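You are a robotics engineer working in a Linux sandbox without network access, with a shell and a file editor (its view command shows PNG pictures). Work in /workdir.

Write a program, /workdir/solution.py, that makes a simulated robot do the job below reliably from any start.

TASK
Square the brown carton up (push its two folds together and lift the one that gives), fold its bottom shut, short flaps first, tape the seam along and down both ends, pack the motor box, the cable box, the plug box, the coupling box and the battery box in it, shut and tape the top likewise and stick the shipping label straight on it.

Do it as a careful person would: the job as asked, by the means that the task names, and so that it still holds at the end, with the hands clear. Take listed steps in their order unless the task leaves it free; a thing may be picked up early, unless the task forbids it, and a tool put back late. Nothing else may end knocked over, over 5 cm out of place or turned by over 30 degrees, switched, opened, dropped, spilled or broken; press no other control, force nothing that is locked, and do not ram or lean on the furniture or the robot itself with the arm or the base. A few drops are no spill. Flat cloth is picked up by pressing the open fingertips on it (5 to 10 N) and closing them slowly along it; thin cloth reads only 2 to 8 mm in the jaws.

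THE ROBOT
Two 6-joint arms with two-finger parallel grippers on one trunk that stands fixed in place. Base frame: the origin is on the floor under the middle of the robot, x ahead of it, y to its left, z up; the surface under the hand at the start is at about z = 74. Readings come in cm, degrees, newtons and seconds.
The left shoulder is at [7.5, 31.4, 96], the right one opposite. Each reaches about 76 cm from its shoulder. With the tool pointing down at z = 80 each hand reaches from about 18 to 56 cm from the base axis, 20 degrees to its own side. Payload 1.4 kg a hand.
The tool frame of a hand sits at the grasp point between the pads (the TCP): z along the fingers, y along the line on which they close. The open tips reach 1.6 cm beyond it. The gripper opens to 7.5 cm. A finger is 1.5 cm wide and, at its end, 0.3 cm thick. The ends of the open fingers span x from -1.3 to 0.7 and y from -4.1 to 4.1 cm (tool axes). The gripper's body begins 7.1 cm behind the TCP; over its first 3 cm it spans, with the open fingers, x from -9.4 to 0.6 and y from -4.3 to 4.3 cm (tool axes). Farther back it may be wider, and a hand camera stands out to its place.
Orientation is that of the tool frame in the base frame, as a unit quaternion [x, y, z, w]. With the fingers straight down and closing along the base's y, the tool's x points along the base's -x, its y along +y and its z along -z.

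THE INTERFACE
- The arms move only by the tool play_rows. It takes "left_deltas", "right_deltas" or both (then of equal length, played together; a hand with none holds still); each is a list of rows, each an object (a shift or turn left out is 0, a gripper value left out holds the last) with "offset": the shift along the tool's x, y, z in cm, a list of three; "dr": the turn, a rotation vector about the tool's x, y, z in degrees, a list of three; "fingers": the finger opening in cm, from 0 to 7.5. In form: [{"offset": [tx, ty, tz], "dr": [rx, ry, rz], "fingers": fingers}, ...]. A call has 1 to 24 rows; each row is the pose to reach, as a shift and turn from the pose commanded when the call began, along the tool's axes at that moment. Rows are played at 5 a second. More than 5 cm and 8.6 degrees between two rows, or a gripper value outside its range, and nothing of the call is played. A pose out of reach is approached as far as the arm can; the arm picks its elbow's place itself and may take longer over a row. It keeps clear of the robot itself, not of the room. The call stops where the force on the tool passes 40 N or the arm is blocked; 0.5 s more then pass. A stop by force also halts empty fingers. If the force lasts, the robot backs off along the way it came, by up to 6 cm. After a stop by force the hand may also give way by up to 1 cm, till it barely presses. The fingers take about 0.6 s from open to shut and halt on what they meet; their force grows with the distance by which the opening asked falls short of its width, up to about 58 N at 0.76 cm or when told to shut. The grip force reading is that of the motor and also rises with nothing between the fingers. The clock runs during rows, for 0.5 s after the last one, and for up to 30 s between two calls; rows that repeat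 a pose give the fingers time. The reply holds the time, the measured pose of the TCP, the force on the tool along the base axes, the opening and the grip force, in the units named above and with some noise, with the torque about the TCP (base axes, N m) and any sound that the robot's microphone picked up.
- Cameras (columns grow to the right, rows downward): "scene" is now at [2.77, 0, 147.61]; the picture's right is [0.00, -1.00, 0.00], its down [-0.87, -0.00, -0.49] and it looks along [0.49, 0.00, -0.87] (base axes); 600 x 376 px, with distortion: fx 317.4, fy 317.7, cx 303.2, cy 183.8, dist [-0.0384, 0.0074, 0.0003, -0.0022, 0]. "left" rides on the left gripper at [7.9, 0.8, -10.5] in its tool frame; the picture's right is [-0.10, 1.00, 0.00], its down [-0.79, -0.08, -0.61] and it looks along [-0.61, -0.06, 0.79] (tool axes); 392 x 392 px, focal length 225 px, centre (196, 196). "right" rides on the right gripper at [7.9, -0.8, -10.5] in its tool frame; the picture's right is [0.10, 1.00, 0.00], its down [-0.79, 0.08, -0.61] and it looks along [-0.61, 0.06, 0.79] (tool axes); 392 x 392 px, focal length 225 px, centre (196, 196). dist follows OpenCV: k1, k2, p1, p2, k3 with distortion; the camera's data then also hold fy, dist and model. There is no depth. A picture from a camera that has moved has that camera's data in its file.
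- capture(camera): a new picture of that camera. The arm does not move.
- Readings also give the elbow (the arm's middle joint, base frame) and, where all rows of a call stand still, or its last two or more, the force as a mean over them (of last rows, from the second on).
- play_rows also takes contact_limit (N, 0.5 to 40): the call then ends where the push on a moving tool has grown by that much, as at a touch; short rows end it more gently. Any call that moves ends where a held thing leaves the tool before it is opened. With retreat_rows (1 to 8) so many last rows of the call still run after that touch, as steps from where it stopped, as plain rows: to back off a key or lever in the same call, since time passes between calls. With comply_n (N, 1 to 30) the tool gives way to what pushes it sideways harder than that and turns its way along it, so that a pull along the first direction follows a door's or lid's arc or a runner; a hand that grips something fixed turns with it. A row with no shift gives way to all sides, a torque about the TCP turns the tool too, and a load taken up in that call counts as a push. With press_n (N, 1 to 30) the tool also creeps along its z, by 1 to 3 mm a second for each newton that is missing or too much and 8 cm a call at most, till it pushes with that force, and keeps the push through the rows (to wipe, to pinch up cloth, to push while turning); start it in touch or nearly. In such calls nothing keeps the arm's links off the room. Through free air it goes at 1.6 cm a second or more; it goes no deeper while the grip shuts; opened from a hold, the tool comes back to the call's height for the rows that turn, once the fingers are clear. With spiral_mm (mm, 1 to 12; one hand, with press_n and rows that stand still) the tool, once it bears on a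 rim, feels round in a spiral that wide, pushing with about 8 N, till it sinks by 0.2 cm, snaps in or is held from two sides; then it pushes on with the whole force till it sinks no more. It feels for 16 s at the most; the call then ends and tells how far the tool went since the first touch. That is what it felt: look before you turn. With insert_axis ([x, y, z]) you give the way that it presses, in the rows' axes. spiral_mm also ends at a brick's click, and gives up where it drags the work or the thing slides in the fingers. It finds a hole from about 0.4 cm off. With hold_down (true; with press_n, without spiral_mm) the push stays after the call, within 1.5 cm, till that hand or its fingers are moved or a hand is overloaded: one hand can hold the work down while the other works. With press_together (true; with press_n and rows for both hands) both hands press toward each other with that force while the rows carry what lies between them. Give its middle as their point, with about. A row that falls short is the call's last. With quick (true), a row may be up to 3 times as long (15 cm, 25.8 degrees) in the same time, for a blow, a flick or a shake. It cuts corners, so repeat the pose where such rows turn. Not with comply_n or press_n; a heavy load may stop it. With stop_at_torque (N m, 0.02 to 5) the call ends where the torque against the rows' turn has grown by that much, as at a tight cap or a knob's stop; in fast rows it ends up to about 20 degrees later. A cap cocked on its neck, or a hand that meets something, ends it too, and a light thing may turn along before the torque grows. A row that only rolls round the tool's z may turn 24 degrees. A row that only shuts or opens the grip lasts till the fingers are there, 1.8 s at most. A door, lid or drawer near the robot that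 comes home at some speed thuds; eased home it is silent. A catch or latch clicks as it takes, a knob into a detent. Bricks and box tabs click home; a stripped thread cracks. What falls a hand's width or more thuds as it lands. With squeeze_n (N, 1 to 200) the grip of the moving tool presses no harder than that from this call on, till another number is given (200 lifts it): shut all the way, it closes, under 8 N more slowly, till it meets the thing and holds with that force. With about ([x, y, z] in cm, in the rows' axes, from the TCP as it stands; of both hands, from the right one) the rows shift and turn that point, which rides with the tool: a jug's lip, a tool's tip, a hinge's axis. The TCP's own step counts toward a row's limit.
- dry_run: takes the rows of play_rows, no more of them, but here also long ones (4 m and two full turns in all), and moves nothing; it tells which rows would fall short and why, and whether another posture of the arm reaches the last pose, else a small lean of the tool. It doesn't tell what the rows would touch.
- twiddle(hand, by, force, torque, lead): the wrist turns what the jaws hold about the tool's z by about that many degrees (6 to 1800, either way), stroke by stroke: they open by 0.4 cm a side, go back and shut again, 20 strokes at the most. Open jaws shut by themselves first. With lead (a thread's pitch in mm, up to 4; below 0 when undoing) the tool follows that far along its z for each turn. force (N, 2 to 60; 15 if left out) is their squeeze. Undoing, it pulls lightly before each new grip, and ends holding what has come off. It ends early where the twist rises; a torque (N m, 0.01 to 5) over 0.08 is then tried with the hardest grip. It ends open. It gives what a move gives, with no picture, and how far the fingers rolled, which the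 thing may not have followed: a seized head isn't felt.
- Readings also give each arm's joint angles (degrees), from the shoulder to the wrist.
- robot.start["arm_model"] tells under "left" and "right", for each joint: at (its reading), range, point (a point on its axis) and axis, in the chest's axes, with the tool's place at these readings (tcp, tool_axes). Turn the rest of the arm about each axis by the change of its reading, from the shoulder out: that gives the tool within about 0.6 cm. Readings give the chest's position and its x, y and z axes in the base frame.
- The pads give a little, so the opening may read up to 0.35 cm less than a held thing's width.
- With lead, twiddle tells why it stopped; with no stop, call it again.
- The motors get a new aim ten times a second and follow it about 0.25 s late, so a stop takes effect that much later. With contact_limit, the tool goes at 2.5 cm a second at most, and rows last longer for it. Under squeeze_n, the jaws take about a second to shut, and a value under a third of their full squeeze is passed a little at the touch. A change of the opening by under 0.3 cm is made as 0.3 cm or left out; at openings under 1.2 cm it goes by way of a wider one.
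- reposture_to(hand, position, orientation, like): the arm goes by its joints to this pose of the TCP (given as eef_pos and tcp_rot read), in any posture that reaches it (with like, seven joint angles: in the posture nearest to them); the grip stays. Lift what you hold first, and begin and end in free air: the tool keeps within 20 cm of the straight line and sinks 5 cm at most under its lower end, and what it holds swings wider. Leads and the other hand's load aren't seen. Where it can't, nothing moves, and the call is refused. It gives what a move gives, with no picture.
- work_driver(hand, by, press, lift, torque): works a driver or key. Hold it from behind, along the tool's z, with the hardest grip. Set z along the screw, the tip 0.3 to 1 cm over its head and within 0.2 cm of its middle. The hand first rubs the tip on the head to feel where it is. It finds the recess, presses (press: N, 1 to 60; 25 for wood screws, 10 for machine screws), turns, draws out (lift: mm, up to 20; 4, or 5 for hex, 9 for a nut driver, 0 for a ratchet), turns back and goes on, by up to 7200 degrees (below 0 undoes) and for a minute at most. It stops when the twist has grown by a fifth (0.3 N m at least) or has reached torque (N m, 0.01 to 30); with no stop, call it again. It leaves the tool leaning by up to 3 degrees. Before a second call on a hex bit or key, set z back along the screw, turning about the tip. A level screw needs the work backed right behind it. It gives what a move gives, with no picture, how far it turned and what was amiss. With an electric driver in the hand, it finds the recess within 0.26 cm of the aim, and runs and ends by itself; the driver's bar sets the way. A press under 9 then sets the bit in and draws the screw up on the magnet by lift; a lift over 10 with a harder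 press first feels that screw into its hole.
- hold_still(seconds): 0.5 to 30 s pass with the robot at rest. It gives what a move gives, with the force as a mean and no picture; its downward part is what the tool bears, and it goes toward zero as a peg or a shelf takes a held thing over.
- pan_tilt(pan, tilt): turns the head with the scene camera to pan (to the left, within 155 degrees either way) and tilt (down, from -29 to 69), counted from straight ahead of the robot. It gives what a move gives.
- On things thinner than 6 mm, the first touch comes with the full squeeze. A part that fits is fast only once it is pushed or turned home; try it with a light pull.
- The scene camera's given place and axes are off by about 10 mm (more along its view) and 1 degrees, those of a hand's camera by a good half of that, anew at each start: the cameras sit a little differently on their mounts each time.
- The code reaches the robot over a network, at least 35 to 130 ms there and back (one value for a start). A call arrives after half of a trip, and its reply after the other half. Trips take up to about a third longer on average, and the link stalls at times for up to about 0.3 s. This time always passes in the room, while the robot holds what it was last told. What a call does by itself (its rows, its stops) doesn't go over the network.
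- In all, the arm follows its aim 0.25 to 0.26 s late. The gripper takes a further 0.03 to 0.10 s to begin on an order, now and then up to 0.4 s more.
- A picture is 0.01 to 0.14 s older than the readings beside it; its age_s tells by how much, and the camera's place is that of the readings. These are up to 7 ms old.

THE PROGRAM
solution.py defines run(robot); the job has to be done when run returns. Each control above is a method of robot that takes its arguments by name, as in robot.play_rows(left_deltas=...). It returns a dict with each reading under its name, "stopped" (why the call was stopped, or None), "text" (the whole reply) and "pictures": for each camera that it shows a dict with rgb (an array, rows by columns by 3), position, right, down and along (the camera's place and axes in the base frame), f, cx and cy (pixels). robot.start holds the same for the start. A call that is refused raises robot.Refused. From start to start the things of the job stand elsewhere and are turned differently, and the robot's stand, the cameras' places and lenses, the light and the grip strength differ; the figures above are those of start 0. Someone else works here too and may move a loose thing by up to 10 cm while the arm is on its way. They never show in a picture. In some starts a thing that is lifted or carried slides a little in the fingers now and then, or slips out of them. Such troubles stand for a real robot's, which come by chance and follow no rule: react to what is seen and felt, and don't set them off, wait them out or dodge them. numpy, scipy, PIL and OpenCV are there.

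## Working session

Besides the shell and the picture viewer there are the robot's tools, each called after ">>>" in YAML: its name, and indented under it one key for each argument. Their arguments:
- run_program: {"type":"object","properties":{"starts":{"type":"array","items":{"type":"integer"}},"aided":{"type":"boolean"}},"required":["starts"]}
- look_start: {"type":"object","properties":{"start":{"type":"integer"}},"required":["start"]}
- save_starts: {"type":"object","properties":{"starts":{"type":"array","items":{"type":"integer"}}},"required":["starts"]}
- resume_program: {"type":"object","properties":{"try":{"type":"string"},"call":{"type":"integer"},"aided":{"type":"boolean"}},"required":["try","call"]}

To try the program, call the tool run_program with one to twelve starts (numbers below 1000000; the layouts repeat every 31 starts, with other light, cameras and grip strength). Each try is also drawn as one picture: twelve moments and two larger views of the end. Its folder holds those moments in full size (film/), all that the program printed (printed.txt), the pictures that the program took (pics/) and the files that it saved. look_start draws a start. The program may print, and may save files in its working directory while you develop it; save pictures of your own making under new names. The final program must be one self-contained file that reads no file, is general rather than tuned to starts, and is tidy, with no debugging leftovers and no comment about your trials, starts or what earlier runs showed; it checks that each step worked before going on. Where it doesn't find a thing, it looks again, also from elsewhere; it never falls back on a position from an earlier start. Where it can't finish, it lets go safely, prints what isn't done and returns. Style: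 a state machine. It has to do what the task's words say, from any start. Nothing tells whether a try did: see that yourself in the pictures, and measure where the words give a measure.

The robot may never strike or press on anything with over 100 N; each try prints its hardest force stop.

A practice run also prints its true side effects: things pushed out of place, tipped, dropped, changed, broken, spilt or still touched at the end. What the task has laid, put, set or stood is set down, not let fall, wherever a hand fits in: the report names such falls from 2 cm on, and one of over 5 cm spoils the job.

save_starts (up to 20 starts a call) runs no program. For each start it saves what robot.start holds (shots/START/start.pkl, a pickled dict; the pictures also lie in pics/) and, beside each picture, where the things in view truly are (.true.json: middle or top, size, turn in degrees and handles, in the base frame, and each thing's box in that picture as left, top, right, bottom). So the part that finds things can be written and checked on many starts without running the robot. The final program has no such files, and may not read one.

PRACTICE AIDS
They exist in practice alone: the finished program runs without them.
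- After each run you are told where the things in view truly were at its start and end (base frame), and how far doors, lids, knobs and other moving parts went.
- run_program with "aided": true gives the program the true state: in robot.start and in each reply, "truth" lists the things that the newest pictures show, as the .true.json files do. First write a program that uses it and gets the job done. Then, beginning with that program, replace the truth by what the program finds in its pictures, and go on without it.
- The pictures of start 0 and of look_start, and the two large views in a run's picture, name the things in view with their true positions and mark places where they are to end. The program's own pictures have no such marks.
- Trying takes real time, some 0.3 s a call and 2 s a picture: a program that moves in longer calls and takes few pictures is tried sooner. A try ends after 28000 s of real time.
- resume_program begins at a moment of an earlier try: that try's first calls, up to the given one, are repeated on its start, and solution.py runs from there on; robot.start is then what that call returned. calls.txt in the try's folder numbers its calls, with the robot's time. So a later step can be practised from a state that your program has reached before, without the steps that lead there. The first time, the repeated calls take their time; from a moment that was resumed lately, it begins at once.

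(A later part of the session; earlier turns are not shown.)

```bash
cd /workdir; cat new/job.py
```

```text
def flap_path(C, flap, keys, angles, force, along=0):
    """Poses and pushes that fold a flap through these angles.

    keys give, for some angles, the fingertips' distance from the hinge and their heading, lean and roll."""
    out, distance, hinge = FLAPS[flap]
    poses, pushes = [], []
    for angle in angles:
        r, heading, lean, roll = (np.interp(angle, [key[0] for key in keys], column) for column in np.array(keys).T[1:])
        face = out * cos(angle) + Z * sin(angle)
        p = out * distance + Z * hinge + r * (Z * cos(angle) - out * sin(angle)) + 0.25 * face + along * X
        poses.append(C @ tip(p, aim(heading, lean, roll)))
        pushes.append(-C[:3, :3] @ face * force * np.clip(angle / 20 + 0.15, 0, 1))
    return poses, pushes


def box_grip(size, lean, offset, heading=0):
    """The tool's pose in a box's frame."""
    depth = min(0.7 + 0.02 * lean, size[2] - 2.1)
    return pose(turn(Z, heading) @ vec(offset, 0, size[2] / 2 - depth), aim(heading, lean))


def box_grips(size, leans):
    """The grips that fit a box, each with its width."""
    return [(box_grip(size, lean, offset, 90 * k), size[1 - k % 2]) for k in range(4) if size[1 - k % 2] < 6.1
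            for lean in leans for offset in {0, -max(size[k % 2] / 2 - 2.5, 0)}]


def gun_grip(lean, along, depth, heading):
    """The tool's pose in the gun's frame, on the handle, with the fingers leaning toward the nose."""
    R = turn(Y, -lean) @ aim(heading, 0)
    return pose(vec(along, HANDLE[1], 0) + R[:, 2] * depth, R)


class Job:
    """The state machine. A state is a method that does one step, checks it and gives the next state."""
    STATES = {"calibrate": "measure the cameras and the arms", "survey": "find the things",
              "stage_gun": "lay the tape gun ready", "clear": "make room for the carton",
              "square": "square the carton up", "turn_over": "stand the carton bottom up",
              "bottom_short": "fold the bottom's short flaps", "bottom_long": "fold the bottom's long flaps", "tape_bottom": "tape the bottom",
              "turn_upright": "turn the carton upright", "pack": "pack the boxes",
              "top_short": "fold the top's short flaps", "top_long": "fold the top's long flaps", "tape_top": "tape the top",
              "label": "stick the label on", "return_gun": "put the tape gun back"}
    TRIES = 5

    # Where the carton is worked on (x, y, yaw): across the robot's front, or so that the right arm can tape it, or label it.
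    ACROSS, HOME, LABELLING = (42, 0, -90), (43, 0, -33), (48, 3, 25)
    CARRYING_GRIP, TAPING_GRIP = gun_grip(0, -6.5, 0.6, 0), gun_grip(15, -5.3, 1.2, 180)

    # Corner angle, push, share of the shift, right tip below its fold, left tip up its wall, and the hands' leans.
    SQUARING = [(9, 10, 0, 0, 0, 28, 0), (9, 22, 0, 0, 0, 28, 0), (20, 10, 0, 0, 0, 28, 0), (32, 6, 0, 0, 0, 28, 0), (45, 4, 0, 0.5, 0, 28, 0),
                (60, 3, 0, 1.5, 0, 28, 0), (75, 3, 0, 2.5, 0, 28, 0), (80, 2, 0, 2.5, 1.5, 30, 0), (90, 2, 1, 2.5, 2, 36, 0),
                (105, 3, 1, 3, 4, 52, 10), (120, 3, 1, 3, 5, 62, 20), (137, 6, 1, 3, 6, 68, 25), (120, 1, 1, 3, 5, 62, 20), (100, 0, 1, 3, 5, 62, 10)]

    # A box's place in the carton (x, y), its tilt toward the middle as it goes in, and the lean and offset of its grip.
    SLOTS = {"motor": (-3.6, 4.9, 17, 8, 4.1), "cable": (-4.7, -4.4, 15, 4, 3.6), "plug": (7.3, 5.1, 20, 33, -1.3),
             "coupling": (3.7, -3.5, 13, 20, 0), "battery": (8.4, -4.3, 20, 39, -0.7)}

    def __init__(self, robot):
        self.bench = Bench(robot)
        self.rig, self.eyes, self.room = self.bench.rig, self.bench.eyes, self.bench.room
        self.gun_home = self.gun_ready = None
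        self.packed = []
        self.state, self.failures = "calibrate", collections.Counter()

    def run(self):
        while self.state != "done":
            self.step()
            if self.failures[self.state] >= self.TRIES:
                names = list(self.STATES)
                print("Not done:", "; ".join(self.STATES[name] for name in names[names.index(self.state):]))
                return
        print("The carton is packed, taped and labelled.")

    def step(self):
        try:
            self.state = getattr(self, self.state)()
        except Trouble as trouble:
            print("Could not %s: %s." % (self.STATES[self.state], trouble))
            self.failures[self.state] += 1
            for _ in range(3):
                with contextlib.suppress(Trouble):
                    self.bench.let_go()
                    break

    # Making ready

    def calibrate(self):
        self.room.things["unknown"] = [block(pose((60, 0, TABLE + 4)), (90, 130, 8)), block(pose((80, 0, TABLE + 16)), (28, 130, 32))]
        self.rig.park()
        self.bench.note_carton(self.eyes.calibrate(), "lying")
        return "survey"

    def survey(self):
        self.room.things["board"] = self.eyes.surroundings(self.eyes.capture("scene"))
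        self.bench.look("gun", "label", *BOXES)
        del self.room.things["unknown"]
        return "stage_gun"

    def site(self):
        """Balls that cover the room which the carton and the hands need until the carton stands."""
        F = flat(*self.bench.carton[:3])
        balls = [[(*apply(F, (x, y, 2)), 2.5) for x in np.linspace(-13, 13, 8) for y in np.linspace(-29, 14, 13)], [(*self.HOME[:2], TABLE, 19)]]
        for h, poses in self.squaring()[0].items():
            centres, radii = self.room.balls(h, np.array([self.rig.solve(h, T) for T in poses]), 0)
            balls += [np.column_stack([row, radii + 0.7]) for row in centres]
        return np.vstack(balls)

    def elbow_room(self, name, T, site):
        """The gap from a thing at T to the site, and its least gap to another thing or the table's edge."""
        blocks = self.bench.blocks(name, T)
        points = corners(blocks[:1] if name == "gun" else blocks)[0]
        balls = GUN_BALLS if name == "gun" else box_balls(self.eyes.size[name])
        others = leeway(placed(T, balls), self.room.blocks(("table", "trunk", "carton", name)))
        return leeway(site, blocks), min(others, min(map(self.eyes.inside_table, points)) + 2)

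    def stage_gun(self):
        """Turn the gun so that the right hand can take it as it must for taping."""
        bench = self.bench
        bench.look("gun", "carton")
        site = self.site()

        def merit(G):
            free, apart = self.elbow_room("gun", G, site)
            if min(free, apart) < 0:
                return min(free, apart) - 200
            poses = [back(G @ grip, way) for grip in (self.CARRYING_GRIP, self.TAPING_GRIP) for way in (0, 7)]
            return self.rig.rate("right", poses, 5.5, ["gun"]) + 3 * min(free, 2) + 3 * min(apart, 4)
        self.gun_ready = max((flat(x, y, yaw, GUN_HEIGHT) for x in range(28, 53, 3) for y in range(-55, -30, 3) for yaw in range(35, 80, 10)), key=merit)
        bench.pick("right", "gun", self.CARRYING_GRIP, 2.1, 200)
        if self.gun_home is None:
            self.gun_home = bench.hold[3]
        bench.put(self.gun_ready)
        bench.look("gun")
        if np.any(np.array(gap(bench.place["gun"], self.gun_ready)) > (3, 12)):
            raise Trouble("the gun does not lie as it was put")
        return "clear"

    def clear(self):
        """Move the boxes that lie where the carton is made, or that it would cut off from the left arm."""
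        bench = self.bench
        bench.look("carton")
        site = self.site()
        needed = [name for name in BOXES if self.elbow_room(name, bench.place[name], site)[0] < 0]
        far = [name for name in BOXES if self.distance(name) > 55 or bench.place[name][1, 3] < 22]
        if self.rearrange({*needed, *far}, BOXES, site):
            self.failures["clear"] += 0.2
            return "clear"
        if needed:
            raise Trouble("the %s box cannot be got at" % needed[0])
        return "square"

    def distance(self, name):
        return np.linalg.norm((self.bench.place[name][:3, 3] - self.rig.arm["left"].base)[:2])

    def rearrange(self, astray, loose, site):
        """Move one of the boxes astray, or a loose one that lies in the hand's lane to them. Tells whether there was a way to."""
        place, lanes, drawings = self.bench.place, {}, {}
        for name in sorted(astray, key=self.distance):
            grips = self.grips(name, [name]) or self.grips(name, BOXES)
            if grips:
                lanes[name] = self.lane([back(place[name] @ grips[0][0], way) for way in (0, 3.5, 7)], 7.5)
            elif drawing := self.drawing(name):
                path, route = drawings[name] = drawing
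                lanes[name] = np.vstack([self.lane(path, 0)] + [placed(B, box_balls(self.eyes.size[name]), 1.2) for B in route[1:]])
        for name in sorted(loose, key=self.distance):
            others = [lane for other, lane in lanes.items() if other != name]
            if name in astray or any(self.elbow_room(name, place[name], lane)[0] < 0 for lane in others):
                if self.restage(name, np.vstack([site] + others)):
                    return True
        for name, (path, route) in drawings.items():
            if leeway(lanes[name], self.room.blocks(("table", "trunk", "carton", name))) > -0.9:
                self.draw_in(name, path, route[-1])
                return True
        return any(self.restage(name, site) for name in sorted(astray, key=self.distance))

    def lane(self, path, opening):
        centres, radii = self.room.balls("left", np.array([self.rig.solve("left", T) for T in path]), opening)
        return np.vstack([np.column_stack([row, radii + 1]) for row in centres])

    def packing_grip(self, name, B):
        """How well a box at B can be taken as it must be for its slot when its turn comes, and its frame the better way round."""
        size, gone = self.eyes.size[name], list(BOXES)[:list(BOXES).index(name) + 1]
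        grip = box_grip(size, *self.SLOTS[name][3:])
        frames = [B @ flat(0, 0, yaw, 0) for yaw in (0, 180)]
        rates = [self.rig.rate("left", [F @ grip, back(F @ grip, 7)], min(size[1] + 3.3, 7.5), gone) for F in frames]
        return max(rates), frames[int(np.argmax(rates))], grip

    def rate_grip(self, B, grip, width, skip):
        T = B @ grip
        return self.rig.rate("left", [T, back(T, 7), up(back(T, 2), 3)], min(width + 3.3, 7.5), skip)

    def spare_reach(self, name, B):
        return max(self.rig.arm["left"].ik(B @ grip)[1] for grip, _ in box_grips(self.eyes.size[name], (15, 30, 40)))

    def grips(self, name, skip):
        """The grips with which a box can be taken where it lies, each with its width, the best first."""
        grips = box_grips(self.eyes.size[name], (-30, -15, 0, 15, 30, 40, 45))
        rated = [(self.rate_grip(self.bench.place[name], *grip, skip), grip) for grip in grips]
        return [grip for rate, grip in sorted(rated, key=lambda r: 2 * np.linalg.norm(r[1][0][:2, 3]) - r[0]) if rate > 5]

    def restage(self, name, site):
        """Set a box down where it is out of the way and can be taken for packing. Tells whether there was a way to."""
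        bench, base = self.bench, self.rig.arm["left"].base
        grips, spots = self.grips(name, [name])[:6], []
        for r, angle, yaw in itertools.product(range(21, 55, 3), range(-8, 66, 6), range(-60, 91, 30)) if grips else ():
            S = box_pose((*(base + turn(Z, angle) @ (r * X))[:2], angle + yaw), self.eyes.size[name])
            free, apart = self.elbow_room(name, S, site)
            if free > 1.2 and apart > 1.5 and S[1, 3] > 24:
                rate = self.packing_grip(name, S)[0]
                spots.append((min(rate, 20) / 3 + min(apart, 5) + 0.5 * min(free, 3) - abs(yaw) / 45 - gap(bench.place[name], S)[0] / 25, rate, S))
        for _, rate, S in sorted(spots, key=lambda spot: -spot[0]):
            for (grip, width), yaw in itertools.product(grips, (0, 180)) if rate > 8 else ():
                if self.rate_grip(S @ flat(0, 0, yaw, 0), grip, width, [name]) > 8:
                    bench.pick("left", name, grip, width, 35)
                    bench.regauge((3, 25))
                    bench.put(S @ flat(0, 0, yaw, 0))
                    return True
        return False

    def route(self, name, veer, steps):
        """The poses of a box that is drawn toward the left arm, veering for the first steps, till it can be gripped or meets the carton."""
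        route, points = [self.bench.place[name]], box_balls(self.eyes.size[name])[:, :3]
        least = min(distances(apply(route[0], points), self.room.things["carton"]).min() - 0.1, 1.3)
        while len(route) < 3 or len(route) < 14 and self.spare_reach(name, route[-1]) < 16:
            heading = bearing(route[-1][:3, 3] - self.rig.arm["left"].base) + veer * (len(route) <= steps)
            B = pose(turn(Z, heading) @ X * -2) @ route[-1]
            if distances(apply(B, points), self.room.things["carton"]).min() < least:
                break
            route.append(B)
        return route

    def drawing(self, name):
        """How a finger hooked over its far edge draws a box nearer: the hand's poses and the box's."""
        rig, size = self.rig, self.eyes.size[name]
        routes = [(self.route(name, veer, steps), veer) for veer, steps in [(0, 0), *itertools.product((-20, -40, -55), (2, 4, 7, 13))]]
        route, veer = max(routes, key=lambda r: min(self.spare_reach(name, r[0][-1]), 16) - len(r[0]) + r[1] / 30)
        B = route[0]

        def hook(off, aside, lean, roll):
            heading = bearing(B[:3, 3] - rig.arm["left"].base) + off
            d = turn(Z, heading) @ X
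            start, run = aside * np.cross(Z, d) @ B[:3, :2], d @ B[:3, :2]
            edge = ((vec(*size[:2]) / 2 - start * np.sign(run)) / (np.abs(run) + 1e-6)).min()
            p = aside * np.cross(Z, d) + d * (edge + 0.7) + Z * (size[2] / 2 - 0.7 * cos(lean) / sin(lean))
            points = [B[:3, 3] + 3 * Z - d, B[:3, 3] + Z] + [T[:3, 3] for T in route] + [route[-1][:3, 3] + 4 * Z]
            path = [tip(p + point, aim(heading, lean, roll)) for point in points]
            rates = [min(rig.rate("left", path, 0, skip), 14) for skip in (BOXES, [name])]
            return rates[0] > 2, rates[0] + 0.3 * rates[1] - 2 * abs(aside) - lean / 5 - abs(off - veer / 2) / 10, path
        hands = [(45, 0), *itertools.product((55, 62, 68), (90, -90))]
        fit, _, path = max((hook(off, aside, *hand) for off in (0, -15, 15, -30) for aside in (0, -1, 1, -1.8, 1.8) for hand in hands),
                           key=lambda hook: hook[:2])
        return (path, route) if fit and len(route) > 1 else None

    def draw_in(self, name, path, goal):
        bench, rig = self.bench, self.rig
        before = bench.place[name]
        rig.reach({"left": path[0]}, {"left": 0})
        bench.confirm("left", name)
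        path = [bench.place[name] @ inv(before) @ T for T in path]
        rig.follow({"left": path[1:2]})
        rig.settle("left")
< truncated lines 264-365 >
... + top * t, *start[1:]) for t in (0, 0.5, 1)]
        self.clamp(*self.clamping(half, rise + [(p, *stop[1:]) for p in [vec(*arc[0][:2], top[2]), *arc, stop[0]]]))

    def move_carton(self, place):
        """Bring the standing carton to its place, held by its long or its short walls as the arms can, and give its frame."""
        bench = self.bench

        def plan(C, E, half, line, share):
            frames = [C] + [up(blend(C, E, t), 0.4) for t in np.linspace(0, 1, 5)] + [E]
            clamping = self.clamping(half, [(apply(F, 2 * Z), F[:3, :3] @ line, 0) for F in frames])
            return clamping[0] + 30 * share * (clamping[0] > 0), clamping, E
        for _ in range(5):
            C, D = bench.look("carton"), standing(place, bench.stance)
            if np.all(np.array(gap(C, D)) < (1.5, 5)):
                return C
            _, clamping, E = max((plan(C, blend(C, D, share), *hold, share) for share in (1, 0.75, 0.5) for hold in ((8.9, Y), (12.3, -X))), key=first)
            self.clamp(*clamping)
            bench.note_carton((*E[:2, 3], bearing(E[:3, 0]), *bench.carton[3:]))
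        raise Trouble("the carton does not come to its place")

    def turn_over(self):
        bench = self.bench
        C = bench.look("carton")
        self.swing(12.4, (apply(C, -2.9 * Z), C[:3, 0], 0), (vec(*self.ACROSS[:2], MIDDLE["bottom up"] + 2.9), Y, 0), 8.7, 0)
        bench.note_carton((*self.ACROSS, 95, *OPEN), "bottom up")
        bench.look("carton")
        return "bottom_short"

    def fold(self, C, work, angles, force):
        """Lead flaps through these angles; work gives each hand's flap, its keys and the place along it."""
        paths = {h: flap_path(C, flap, keys, angles, force, along) for h, (flap, keys, along) in work.items()}
        self.rig.follow({h: path[0] for h, path in paths.items()}, step=1.1 if force else 2, push={h: path[1] for h, path in paths.items()})

    def before_flaps(self, C, work):
        """Bring the fingers to the outside of standing flaps."""
        goals = {h: pose(3 * C[:3, :3] @ FLAPS[flap][0]) @ flap_path(C, flap, keys, [-3], 0, along)[0][0] for h, (flap, keys, along) in work.items()}
        self.bench.approach(goals, dict.fromkeys(work, 0))

    def check_folded(self, work, most=2.5):
        for h, (flap, _, _) in work.items():
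            if np.linalg.norm(self.rig.lag(h)) > most:
                raise Trouble("the %s flap does not give" % flap)

    def crease(self, C, work, angle, force, rest):
        """Fold two flaps that face each other to this angle, hold them so that the creases set, and let them come back to rest."""
        self.before_flaps(C, work)
        self.fold(C, work, np.linspace(-3, angle, 12), force)
        self.check_folded(work)
        self.rig.wait(4)
        self.leave_flaps(C, work, angle, rest)

    def leave_flaps(self, C, work, angle, rest):
        self.fold(C, work, np.linspace(angle, rest - 25, 5), 0)
        self.rig.follow({h: [up(back(self.rig.aimed(h), 3), 1.5)] for h in work})
        self.bench.note_flaps(**{flap: rest for flap, _, _ in work.values()})

    def bottom_short(self):
        """The fingers begin with their backs, which grip: between their slippery ends the carton would fold up again."""
        C = self.move_carton(self.ACROSS)
        keys = np.array([(0, 7.3, 36, 50, -41), (20, 7.3, 48, 36, -23), (40, 7, 67, 26, 0), (95, 5.5, 0, 33, 0), (150, 5.5, 0, 15, 0)])
        self.crease(C, {"left": ("near", keys, 0), "right": ("far", keys * (1, 1, -1, 1, -1) + (0, 0, 180, 0, 0), 0)}, 154, 3, 92)
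        return "bottom_long"

    def bottom_long(self):
        C = self.move_carton(self.HOME)
        work = {h: (h, [(0, 7, heading, 60, 0), (90, 7, heading, 42, 0)], 0) for h, heading in (("left", -50), ("right", 90))}
        self.crease(C, work, 92, 5, 54)
        return "tape_bottom"

    def tape(self):
        """Run the gun up the far end, along the seam and down the near end, while the left hand holds the flaps and the carton."""
        bench, rig = self.bench, self.rig
        self.move_carton(self.HOME)
        bench.look("gun")
        bench.pick("right", "gun", self.TAPING_GRIP, 2.1, 200)
        top, drift = up(bench.frame(), LID), np.zeros(3)

        def gun_at(x, z, pitch):
            R = np.column_stack([vec(-cos(pitch), 0, -sin(pitch)), vec(sin(pitch), 0, -cos(pitch)), -Y])
            return top @ pose(vec(x, 0, z) - drift - R @ ROLLER, R) @ bench.hold[2]

        def roll(*keys):
            """A key gives the roller's place along the seam and over the top, the gun's pitch, and the push along and up. Gives the height reached."""
            rig.follow({"right": [gun_at(*key[:3]) for key in keys]}, step=1, deg=3,
                       push={"right": [top[:3, :3] @ vec(key[3], 0, key[4]) for key in keys]})
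            _, aside, height = apply(inv(top) @ rig.now["right"], rig.point["right"])
            drift[1] = np.clip(drift[1] + 0.6 * aside, -1, 1)
            return height

        def left_at(x, y, z, heading, lean):
            return top @ tip((x, y, z), aim(heading, lean))
        bench.approach({"right": gun_at(17, -4, 92), "left": left_at(-7, 0, 8, 0, 35)}, {"left": 7.5})
        bench.regauge((1.5, 10))
        rig.follow({"left": [left_at(-7, 0, z, 0, 35) for z in (4, 0.1, 0)]}, step=1, push={"left": [NONE, -8 * Z, -14 * Z]})
        if rig.lag("left")[2] > 1.5:
            raise Trouble("the flaps do not lie flat")
        bench.note_flaps(**dict(zip(FLAPS, SHUT)))
        roll((15, -5.3, 92, 0, 0))
        rig.settle("right")
        roll((13.6, -5.3, 92, 0, 0), (13.5, -5.3, 92, -7, 0), (13.5, -1.7, 92, -7, 0.7))
        roll((13.5, -1.5, 92, -1.5, 0.7), (13.4, 1.2, 93, -1, 0.7), (12, 1.6, 95, -0.5, 0))
        if abs(roll((11.7, 1.15, 96, -0.5, -7), (8, 1.15, 100, -1, -8), (2, 1.15, 100, -1, -8)) - 1.15) > 1.5:
            raise Trouble("the roller does not run on the seam")
        rig.follow({"left": [left_at(-7, y, z, 0, 35) for y, z in ((0, 0), (0, 5), (14, 7))]}, step=2, fingers={"left": 7.5})
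        roll((-4, 1.15, 120, -1, -8))
        roll((-10.5, 1.15, 148, -1, -7))
        rig.travel({"left": left_at(3, 8, 4, -57, 55)}, {"left": 0})
        rig.follow({"left": [left_at(1, 1, z, -57, 55) for z in (1.5, 0.2, 0)]}, step=1, push={"left": [NONE, NONE, -14 * Z]})
        roll((-11.5, 1.15, 150, -1, -6))
        if not any(roll((-13, 0.8, 150, -0.7 * pull, -3)) < 0.6 for pull in range(1, 7)):
            raise Trouble("the roller does not come over the edge")
        roll((-13.7, -1.2, 150, 0.5, -1), (-13.5, -1.6, 150, 7, -0.5))
        roll((-13.5, -5.1, 150, 8, -0.7))
        roll((-13.5, -5.1, 150, 0, 0), (-17, -5, 143, 0, 0), (-23, -4, 120, 0, 0))
        rig.follow({"left": [left_at(1, 1, 0, -57, 55), left_at(3, 8, 5, -57, 55)]})
        rig.park("left")
        bench.put(self.gun_ready)
        self.check_tape()

    def check_tape(self):
        bench, eyes = self.bench, self.eyes
        top = up(bench.look("carton"), LID)
        if min(bench.carton[4::2]) < 78 or not eyes.taped(eyes.capture("scene"), apply(top, np.outer(range(-10, 11, 2), X)), top[:3, 1]):
            raise Trouble("the tape does not hold the whole seam")
        for hand, end in (("left", "near"), ("right", "far")):
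            out, distance, _ = FLAPS[end]
            points = apply(top, [out * (distance + 0.2) - depth * Z for depth in (1.3, 2.5, 3.7)])
            if not any(eyes.taped(pic, points, top[:3, 1]) for pic in eyes.views(hand, points[1], 3, top[:3, :3] @ out)):
                raise Trouble("there is no tape down the %s end" % end)

    def tape_bottom(self):
        self.tape()
        return "turn_upright"

    def turn_upright(self):
        bench = self.bench
        C = bench.look("carton")
        D = standing(self.HOME, "upright")
        self.swing(8.9, (apply(C, (-2.6, 0, -3.2)), C[:3, 1], 0), (apply(D, (2.6, 0, 3.2)), D[:3, 1], 30), 14.8, 3)
        bench.note_carton((*self.HOME, 90, *OPEN), "upright")
        bench.look("carton")
        return "pack"

    # Packing and closing

    def way_in(self, slot, grip, opening):
        """Poses of the hand, from over the carton down to a slot, that keep it and the box clear of walls and flaps."""
        arm, C = self.rig.arm["left"], self.bench.frame()
        gaps = self.rig.gauge("left", opening)
        moves = list(itertools.product((-1.5, 0, 1.5), (-1.5, 0, 1.5), (-8, -4, 0, 4), (-5, 0, 5)))
        path = [up(slot @ grip, 2.5), up(slot @ grip, 5)]
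        for _ in range(6):
            T = path[-1]
            poses = [pose(T[:3, 3] + C[:3, :3] @ vec(x, y, 2.8), turn(C[:3, 1], pitch) @ turn(C[:3, 0], side) @ T[:3, :3]) for x, y, pitch, side in moves]
            Q, margins = zip(*(arm.ik(T) for T in poses))
            merit = np.minimum(np.minimum(gaps(np.array(Q)).min((1, 2)), np.array(margins) / 6), 2.5) - np.abs(moves) @ (0.03, 0.03, 0.01, 0.01)
            path.append(poses[int(np.argmax(merit))])
        return path[::-1]

    def pack(self):
        """Put the next box in."""
        bench, rig = self.bench, self.rig
        name = next(name for name in BOXES if name not in self.packed)
        C = self.move_carton(self.HOME)
        if name not in bench.seen:
            bench.look(name)
        if np.all(np.abs(apply(inv(C), bench.place[name][:3, 3])[:2]) < (12, 8.5)):
            return self.note_packed(name, bench.place.pop(name))
        rate, bench.place[name], grip = self.packing_grip(name, bench.place[name])
        if rate < 6:
            if not self.rearrange([name], BOXES.keys() - self.packed, np.array([(*self.HOME[:2], TABLE, 21)])):
                raise Trouble("the %s box cannot be got at" % name)
            self.failures["pack"] += 0.2
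            return "pack"
        size, (x, y, tilt, _, _) = self.eyes.size[name], self.SLOTS[name]
        edge = vec(0, -np.sign(y) * size[1] / 2, -size[2] / 2)
        slot = pose((x, y + edge[1], FLOOR), turn(X, tilt * np.sign(y))) @ pose(-edge)
        bench.pick("left", name, grip, size[1], 35)
        bench.approach({"left": self.way_in(C @ slot, grip, size[1])[0]}, {})
        path = self.way_in(C @ slot, bench.regauge((1.2, 9)), size[1])
        try:
            rig.follow({"left": path[:-1]})
            rig.settle("left")
            bench.lower(C @ slot)
        finally:
            rig.follow({"left": [T for T in path[::-1] if T[2, 3] > rig.now["left"][2, 3]] or path[:1]}, step=2)
        return self.note_packed(name, C @ pose((x, y, FLOOR + size[2] / 2)))

    def note_packed(self, name, B):
        self.packed.append(name)
        self.room.things[name] = [block(B, self.eyes.size[name])]
        return "pack" if len(self.packed) < len(BOXES) else "top_short"

    def top_short(self):
        C = self.move_carton(self.HOME)
        work = {"left": ("near", [(0, 6.5, 0, 60, 0), (80, 6, 0, 45, 0), (118, 6, 0, 35, 0)], 0),
                "right": ("far", [(0, 7, 105, 40, 90), (60, 6, 105, 20, 90), (118, 6, 105, 10, 90)], 0)}
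        self.crease(C, work, 116, 3.5, 69)
        return "top_long"

    def top_long(self):
        """The left hand holds both short flaps down, with its fingertips and its camera's housing, till the right flap lies over them."""
        bench, rig = self.bench, self.rig
        C = bench.look("carton")
        right, left = ({h: (h, [(0, 7.5, heading, 65, 0), (90, 7, heading, 45, 0)], along)} for h, heading, along in (("right", 90, 5), ("left", -50, -1)))

        def brace(z, y=3.6):
            return C @ tip((7.8, y, z), aim(0, 49, 5))
        bench.approach({"left": brace(12.7)}, {"left": 0})
        rig.carry("left", point=vec(3, 0, -3))
        rig.follow({"left": [brace(8.7)]}, step=1)
        rig.settle("left")
        rig.follow({"left": [brace(4.7), brace(2.5), brace(2.5)]}, step=1, push={"left": [-3 * Z, -9 * Z, -13 * Z]})
        self.before_flaps(C, right)
        self.fold(C, right, (-3, 8, 20, 35, 48, 60), 7.5)
        self.check_folded(right)
        rig.follow({"left": [brace(3.7), brace(8.7), brace(14.7, 6.6)]})
        rig.carry("left")
        self.fold(C, right, (70, 80, 90), 7)
        rig.press({"right": -12 * Z})
        bench.note_flaps(right=90, far=90, near=90)
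        self.before_flaps(C, left)
        self.fold(C, left, (-3, 8, 20, 35, 50, 65, 80, 91), 7.5)
        self.check_folded(left)
        rig.press(dict.fromkeys(HANDS, -10 * Z))
        rig.wait(3)
        self.leave_flaps(C, {**left, **right}, 91, 52)
        return "tape_top"

    def tape_top(self):
        self.tape()
        return "label"

    def label(self):
        """Draw the label off its feeder by its free end, lay it beside the seam and rub it down."""
        bench, rig = self.bench, self.rig
        self.move_carton(self.LABELLING)
        top = bench.look("carton", "label") @ pose((0, -3.7, LID))

        def grip(heading, roll):
            return tip((-3.9, 0, -0.6), aim(heading, 68, roll))

        def laying(heading, roll):
            return [top @ tip((x, 0, z), aim(heading, 72, roll)) for x, z in ((-3, 9), (-3, 4.5), (-3.6, 2.5), (-3.9, 0.8), (-6, 1), (-9, 1.5), (-9, 4))]

        def taking(*hold):
            return [bench.place["label"] @ pose((-way, 0, 0.8 * rise)) @ grip(*hold) for way, rise in ((5, 1), (0, 0), (2, 2), (8, 8))]

        def rubbing(x, y, z):
            return top @ tip((x, y, z), aim(-90, 42))
        hold = max(itertools.product(range(-20, 25, 5), (-90, 90)),
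                   key=lambda hold: rig.rate("right", taking(*hold) + laying(*hold), 0, ["label", "carton"]) - 0.5 * abs(hold[0]))
        bench.pick("right", "label", grip(*hold), 0, 200, vec(-5, 0, 0.8))
        rig.follow({"right": taking(*hold)[2:]}, step=1)
        rig.carry("right", [(0, 0, z, 4) for z in (4, 8)])
        path = laying(*hold)
        bench.approach({"right": path[0]}, {})
        rig.follow({"right": path[1:4]}, step=0.7)
        rig.carry("right")
        rig.travel({"left": rubbing(4.5, 0, 4)}, {"left": 0})
        rig.follow({"left": [rubbing(4.5, 0, 0.5), rubbing(4.5, 0, 0), rubbing(0.5, 0, 0)]}, step=1, push={"left": [NONE, -6 * Z, -6 * Z]})
        rig.grip("right", 1.2)
        rig.follow({"right": path[4:]}, step=0.8)
        rig.follow({"left": [rubbing(0.5, 0, 0), rubbing(0.5, 0, 3)]})
        rig.park("right")
        for y in (0, -2.6, 2.6):
            for end in (-5, 5):
                rig.follow({"left": [rubbing(0, y, 1.5), rubbing(0, y, 0), rubbing(end, y, 0), rubbing(end, y, 1.5)]}, push={"left": [NONE, -5 * Z, -5 * Z, NONE]})
        bench.look("carton")
        return "return_gun"

    def return_gun(self):
        bench = self.bench
        bench.look("gun")
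        bench.pick("right", "gun", self.CARRYING_GRIP, 2.1, 200)
        bench.put(self.gun_home)
        bench.look("gun")
        if np.any(np.array(gap(bench.place["gun"], self.gun_home)) > (2.5, 15)):
            raise Trouble("the gun does not lie where it was found")
        return "done"


def run(robot):
    Job(robot).run()
```

```bash
cd /workdir; sed -n 260,368p new/job.py
```

```text
        bench.confirm("left", name)
        path = [bench.place[name] @ inv(before) @ T for T in path]
        rig.follow({"left": path[1:2]})
        rig.settle("left")
        rig.follow({"left": path[2:]}, step=1, push={"left": [-3 * Z] * (len(path) - 3) + [NONE]})
        bench.note(name, goal)

    # Making the carton

    def squaring(self):
        """Poses and pushes for the hands that open the carton and bend it past square, and the carton's place after them."""
        x, y, yaw, corner = self.bench.carton
        F = flat(x, y, yaw)
        keys = [key for key in self.SQUARING if key[0] > corner + 5 or key[0] > 90]
        keys = [(corner if corner > 10 else 0, 4, 0, *keys[0][3:5], 28, 0)] + keys

        def plan(along, shift, pitch):
            poses, pushes = {h: [] for h in HANDS}, {h: [] for h in HANDS}
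            for angle, force, share, depth, rise, *leans in keys:
                r = 17 - depth * (angle > 90)
                points = (vec(along, 12.3 - rise * cos(angle), 0.1 + rise * sin(angle)),
                          vec(along, -11.8 - r * cos(angle) - 0.15 * depth, max(r * sin(angle) - depth * (angle <= 90) - 0.3, 0.1)))
                for h, p, lean in zip(HANDS, points, leans):
                    poses[h].append(F @ tip(p - share * shift * Y, turn(Y, -pitch) @ tool(vec(0, -SIDE[h] * sin(lean), -cos(lean)), -X)))
                    pushes[h].append(F[:3, :3] @ unit(points[1] - points[0]) * SIDE[h] * force - 2 * Z * (p[2] < 0.2))
            for h in HANDS:
                out = F[:3, 1] * SIDE[h]
                poses[h] = [pose(1.6 * out + z * Z) @ poses[h][0] for z in (5, 1.2, 0)] + poses[h] + [pose(7 * out + 2 * Z) @ poses[h][-1]]
                pushes[h] = [NONE, NONE, -1.5 * Z] + pushes[h] + [NONE]
            return poses, pushes
        options = []
        for along, shift in itertools.product((0, -3, 3), (0, 5, 10)):
            plans = [(*plan(along, shift, pitch), 0.3 * abs(pitch)) for pitch in (0, 10, -10, 20, -20, 30)]
            rated = {h: max(((self.rig.rate(h, poses[h], 0, ["carton", "gun", *BOXES]) - cost, poses[h], pushes[h]) for poses, pushes, cost in plans),
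                            key=first) for h in HANDS}
            place = apply(F, -shift * Y)
            options.append((min(r[0] for r in rated.values()) - abs(along) - 0.5 * abs(place[1]), rated, (*place[:2], yaw)))
        _, rated, place = max(options, key=first)
        return {h: rated[h][1] for h in HANDS}, {h: rated[h][2] for h in HANDS}, place

    def square(self):
        """Push the folds together, lift the right one, and bend the walls past square so that they stay."""
        bench, rig = self.bench, self.rig
        bench.look("carton")
        poses, pushes, place = self.squaring()

        def go(part, step=1.2):
            rig.follow({h: poses[h][part] for h in HANDS}, step=step, deg=4, push={h: pushes[h][part] for h in HANDS})
        bench.approach({h: poses[h][0] for h in HANDS}, dict.fromkeys(HANDS, 0))
        go(slice(1, 2))
        rig.settle(*HANDS)
        go(slice(2, 4), 0.3)
        go(slice(4, -3))
        rig.wait(3)
        go(slice(-3, None))
        bench.note_carton((*place, 87))
        rig.park()
        for corner in (87, 45, 5):
            bench.note_carton((*place, corner))
            if bench.spot(self.eyes.capture("scene"), "carton"):
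                break
        if not 78 < bench.carton[3] < 102:
            raise Trouble("its corners stand at %.0f degrees" % bench.carton[3])
        return "turn_over"

    def clamping(self, half, stations):
        """Poses and pushes that lead the carton between the backs of two fingers, and how well the arms can take them.

        A station gives the point midway between the fingers, the direction of the left one from there, and their spin about that line.
        Each finger touches with one corner of its tip, so that the carton is free to swing."""
        start, stop = stations[0], stations[-1]
        weight = sum(WEIGHT[name] for name in self.packed)
        squeeze, lift = 6.5 + 0.5 * weight, 0.45 * weight
        keys = ([(start[0] + 3 * Z, *start[1:], 3, 0, 0), (*start, 1.5, 0, 0), (*start, 0, 0, 0), (*start, 0, squeeze, 0)]
                + [(*station, 0, squeeze, lift) for station in stations[1:-1]] + [(*stop, 0, squeeze, 0), (*stop, 0.3, 0, 0), (*stop, 4, 0, 0)])

        def way(h, angle):
            poses, pushes = [], []
            for p, line, spin, clear, inward, upward in keys:
                out = SIDE[h] * line
                R = turn(line, angle + spin) @ tool(np.cross(line, Z) * cos(38) - out * sin(38), -Z - 0.15 * out)
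                poses.append(tip(p + out * (half + clear) - 0.55 * R[:, 0], R))
                pushes.append(upward * Z - inward * out)
            return self.rig.rate(h, poses, 0, ["carton", *self.packed]), poses, pushes
        ways = {h: max((way(h, angle) for angle in range(0, 160, 5)), key=first) for h in HANDS}
        return min(w[0] for w in ways.values()), ways

    def clamp(self, rate, ways):
        rig = self.rig
        if rate < -15:
            raise Trouble("the hands cannot get at the carton's sides")
        self.bench.approach({h: ways[h][1][0] for h in HANDS}, dict.fromkeys(HANDS, 0))
        rig.follow({h: ways[h][1][1:2] for h in HANDS})
        rig.settle(*HANDS)
        for part, step in ((slice(2, 4), 0.5), (slice(4, -2), 0.9), (slice(-2, None), 1.5)):
            rig.follow({h: ways[h][1][part] for h in HANDS}, step=step, deg=4, push={h: ways[h][2][part] for h in HANDS})

    def swing(self, half, start, stop, foot, ahead):
        """Lift the carton off its middle, so that its weight swings it over, and tip it down over the edge that hangs lowest.

        start and stop are stations. That edge ends foot behind the point held; it is first put down farther ahead than that."""
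        way, height = np.cross(stop[1], Z), stop[0][2] - TABLE
        arc = [stop[0] + way * (ahead - foot + foot * cos(t) - height * sin(t)) + Z * (foot * sin(t) + height * (cos(t) - 1) + 0.1)
               for t in np.linspace(bearing((height, foot)) - 3, 0, 6)]
        top = vec(*start[0][:2], TABLE + 20)
        rise = [(start[0] * (1 - t) + top * t, *start[1:]) for t in (0, 0.5, 1)]
        self.clamp(*self.clamping(half, rise + [(p, *stop[1:]) for p in [vec(*arc[0][:2], top[2]), *arc, stop[0]]]))

    def move_carton(self, place):
```

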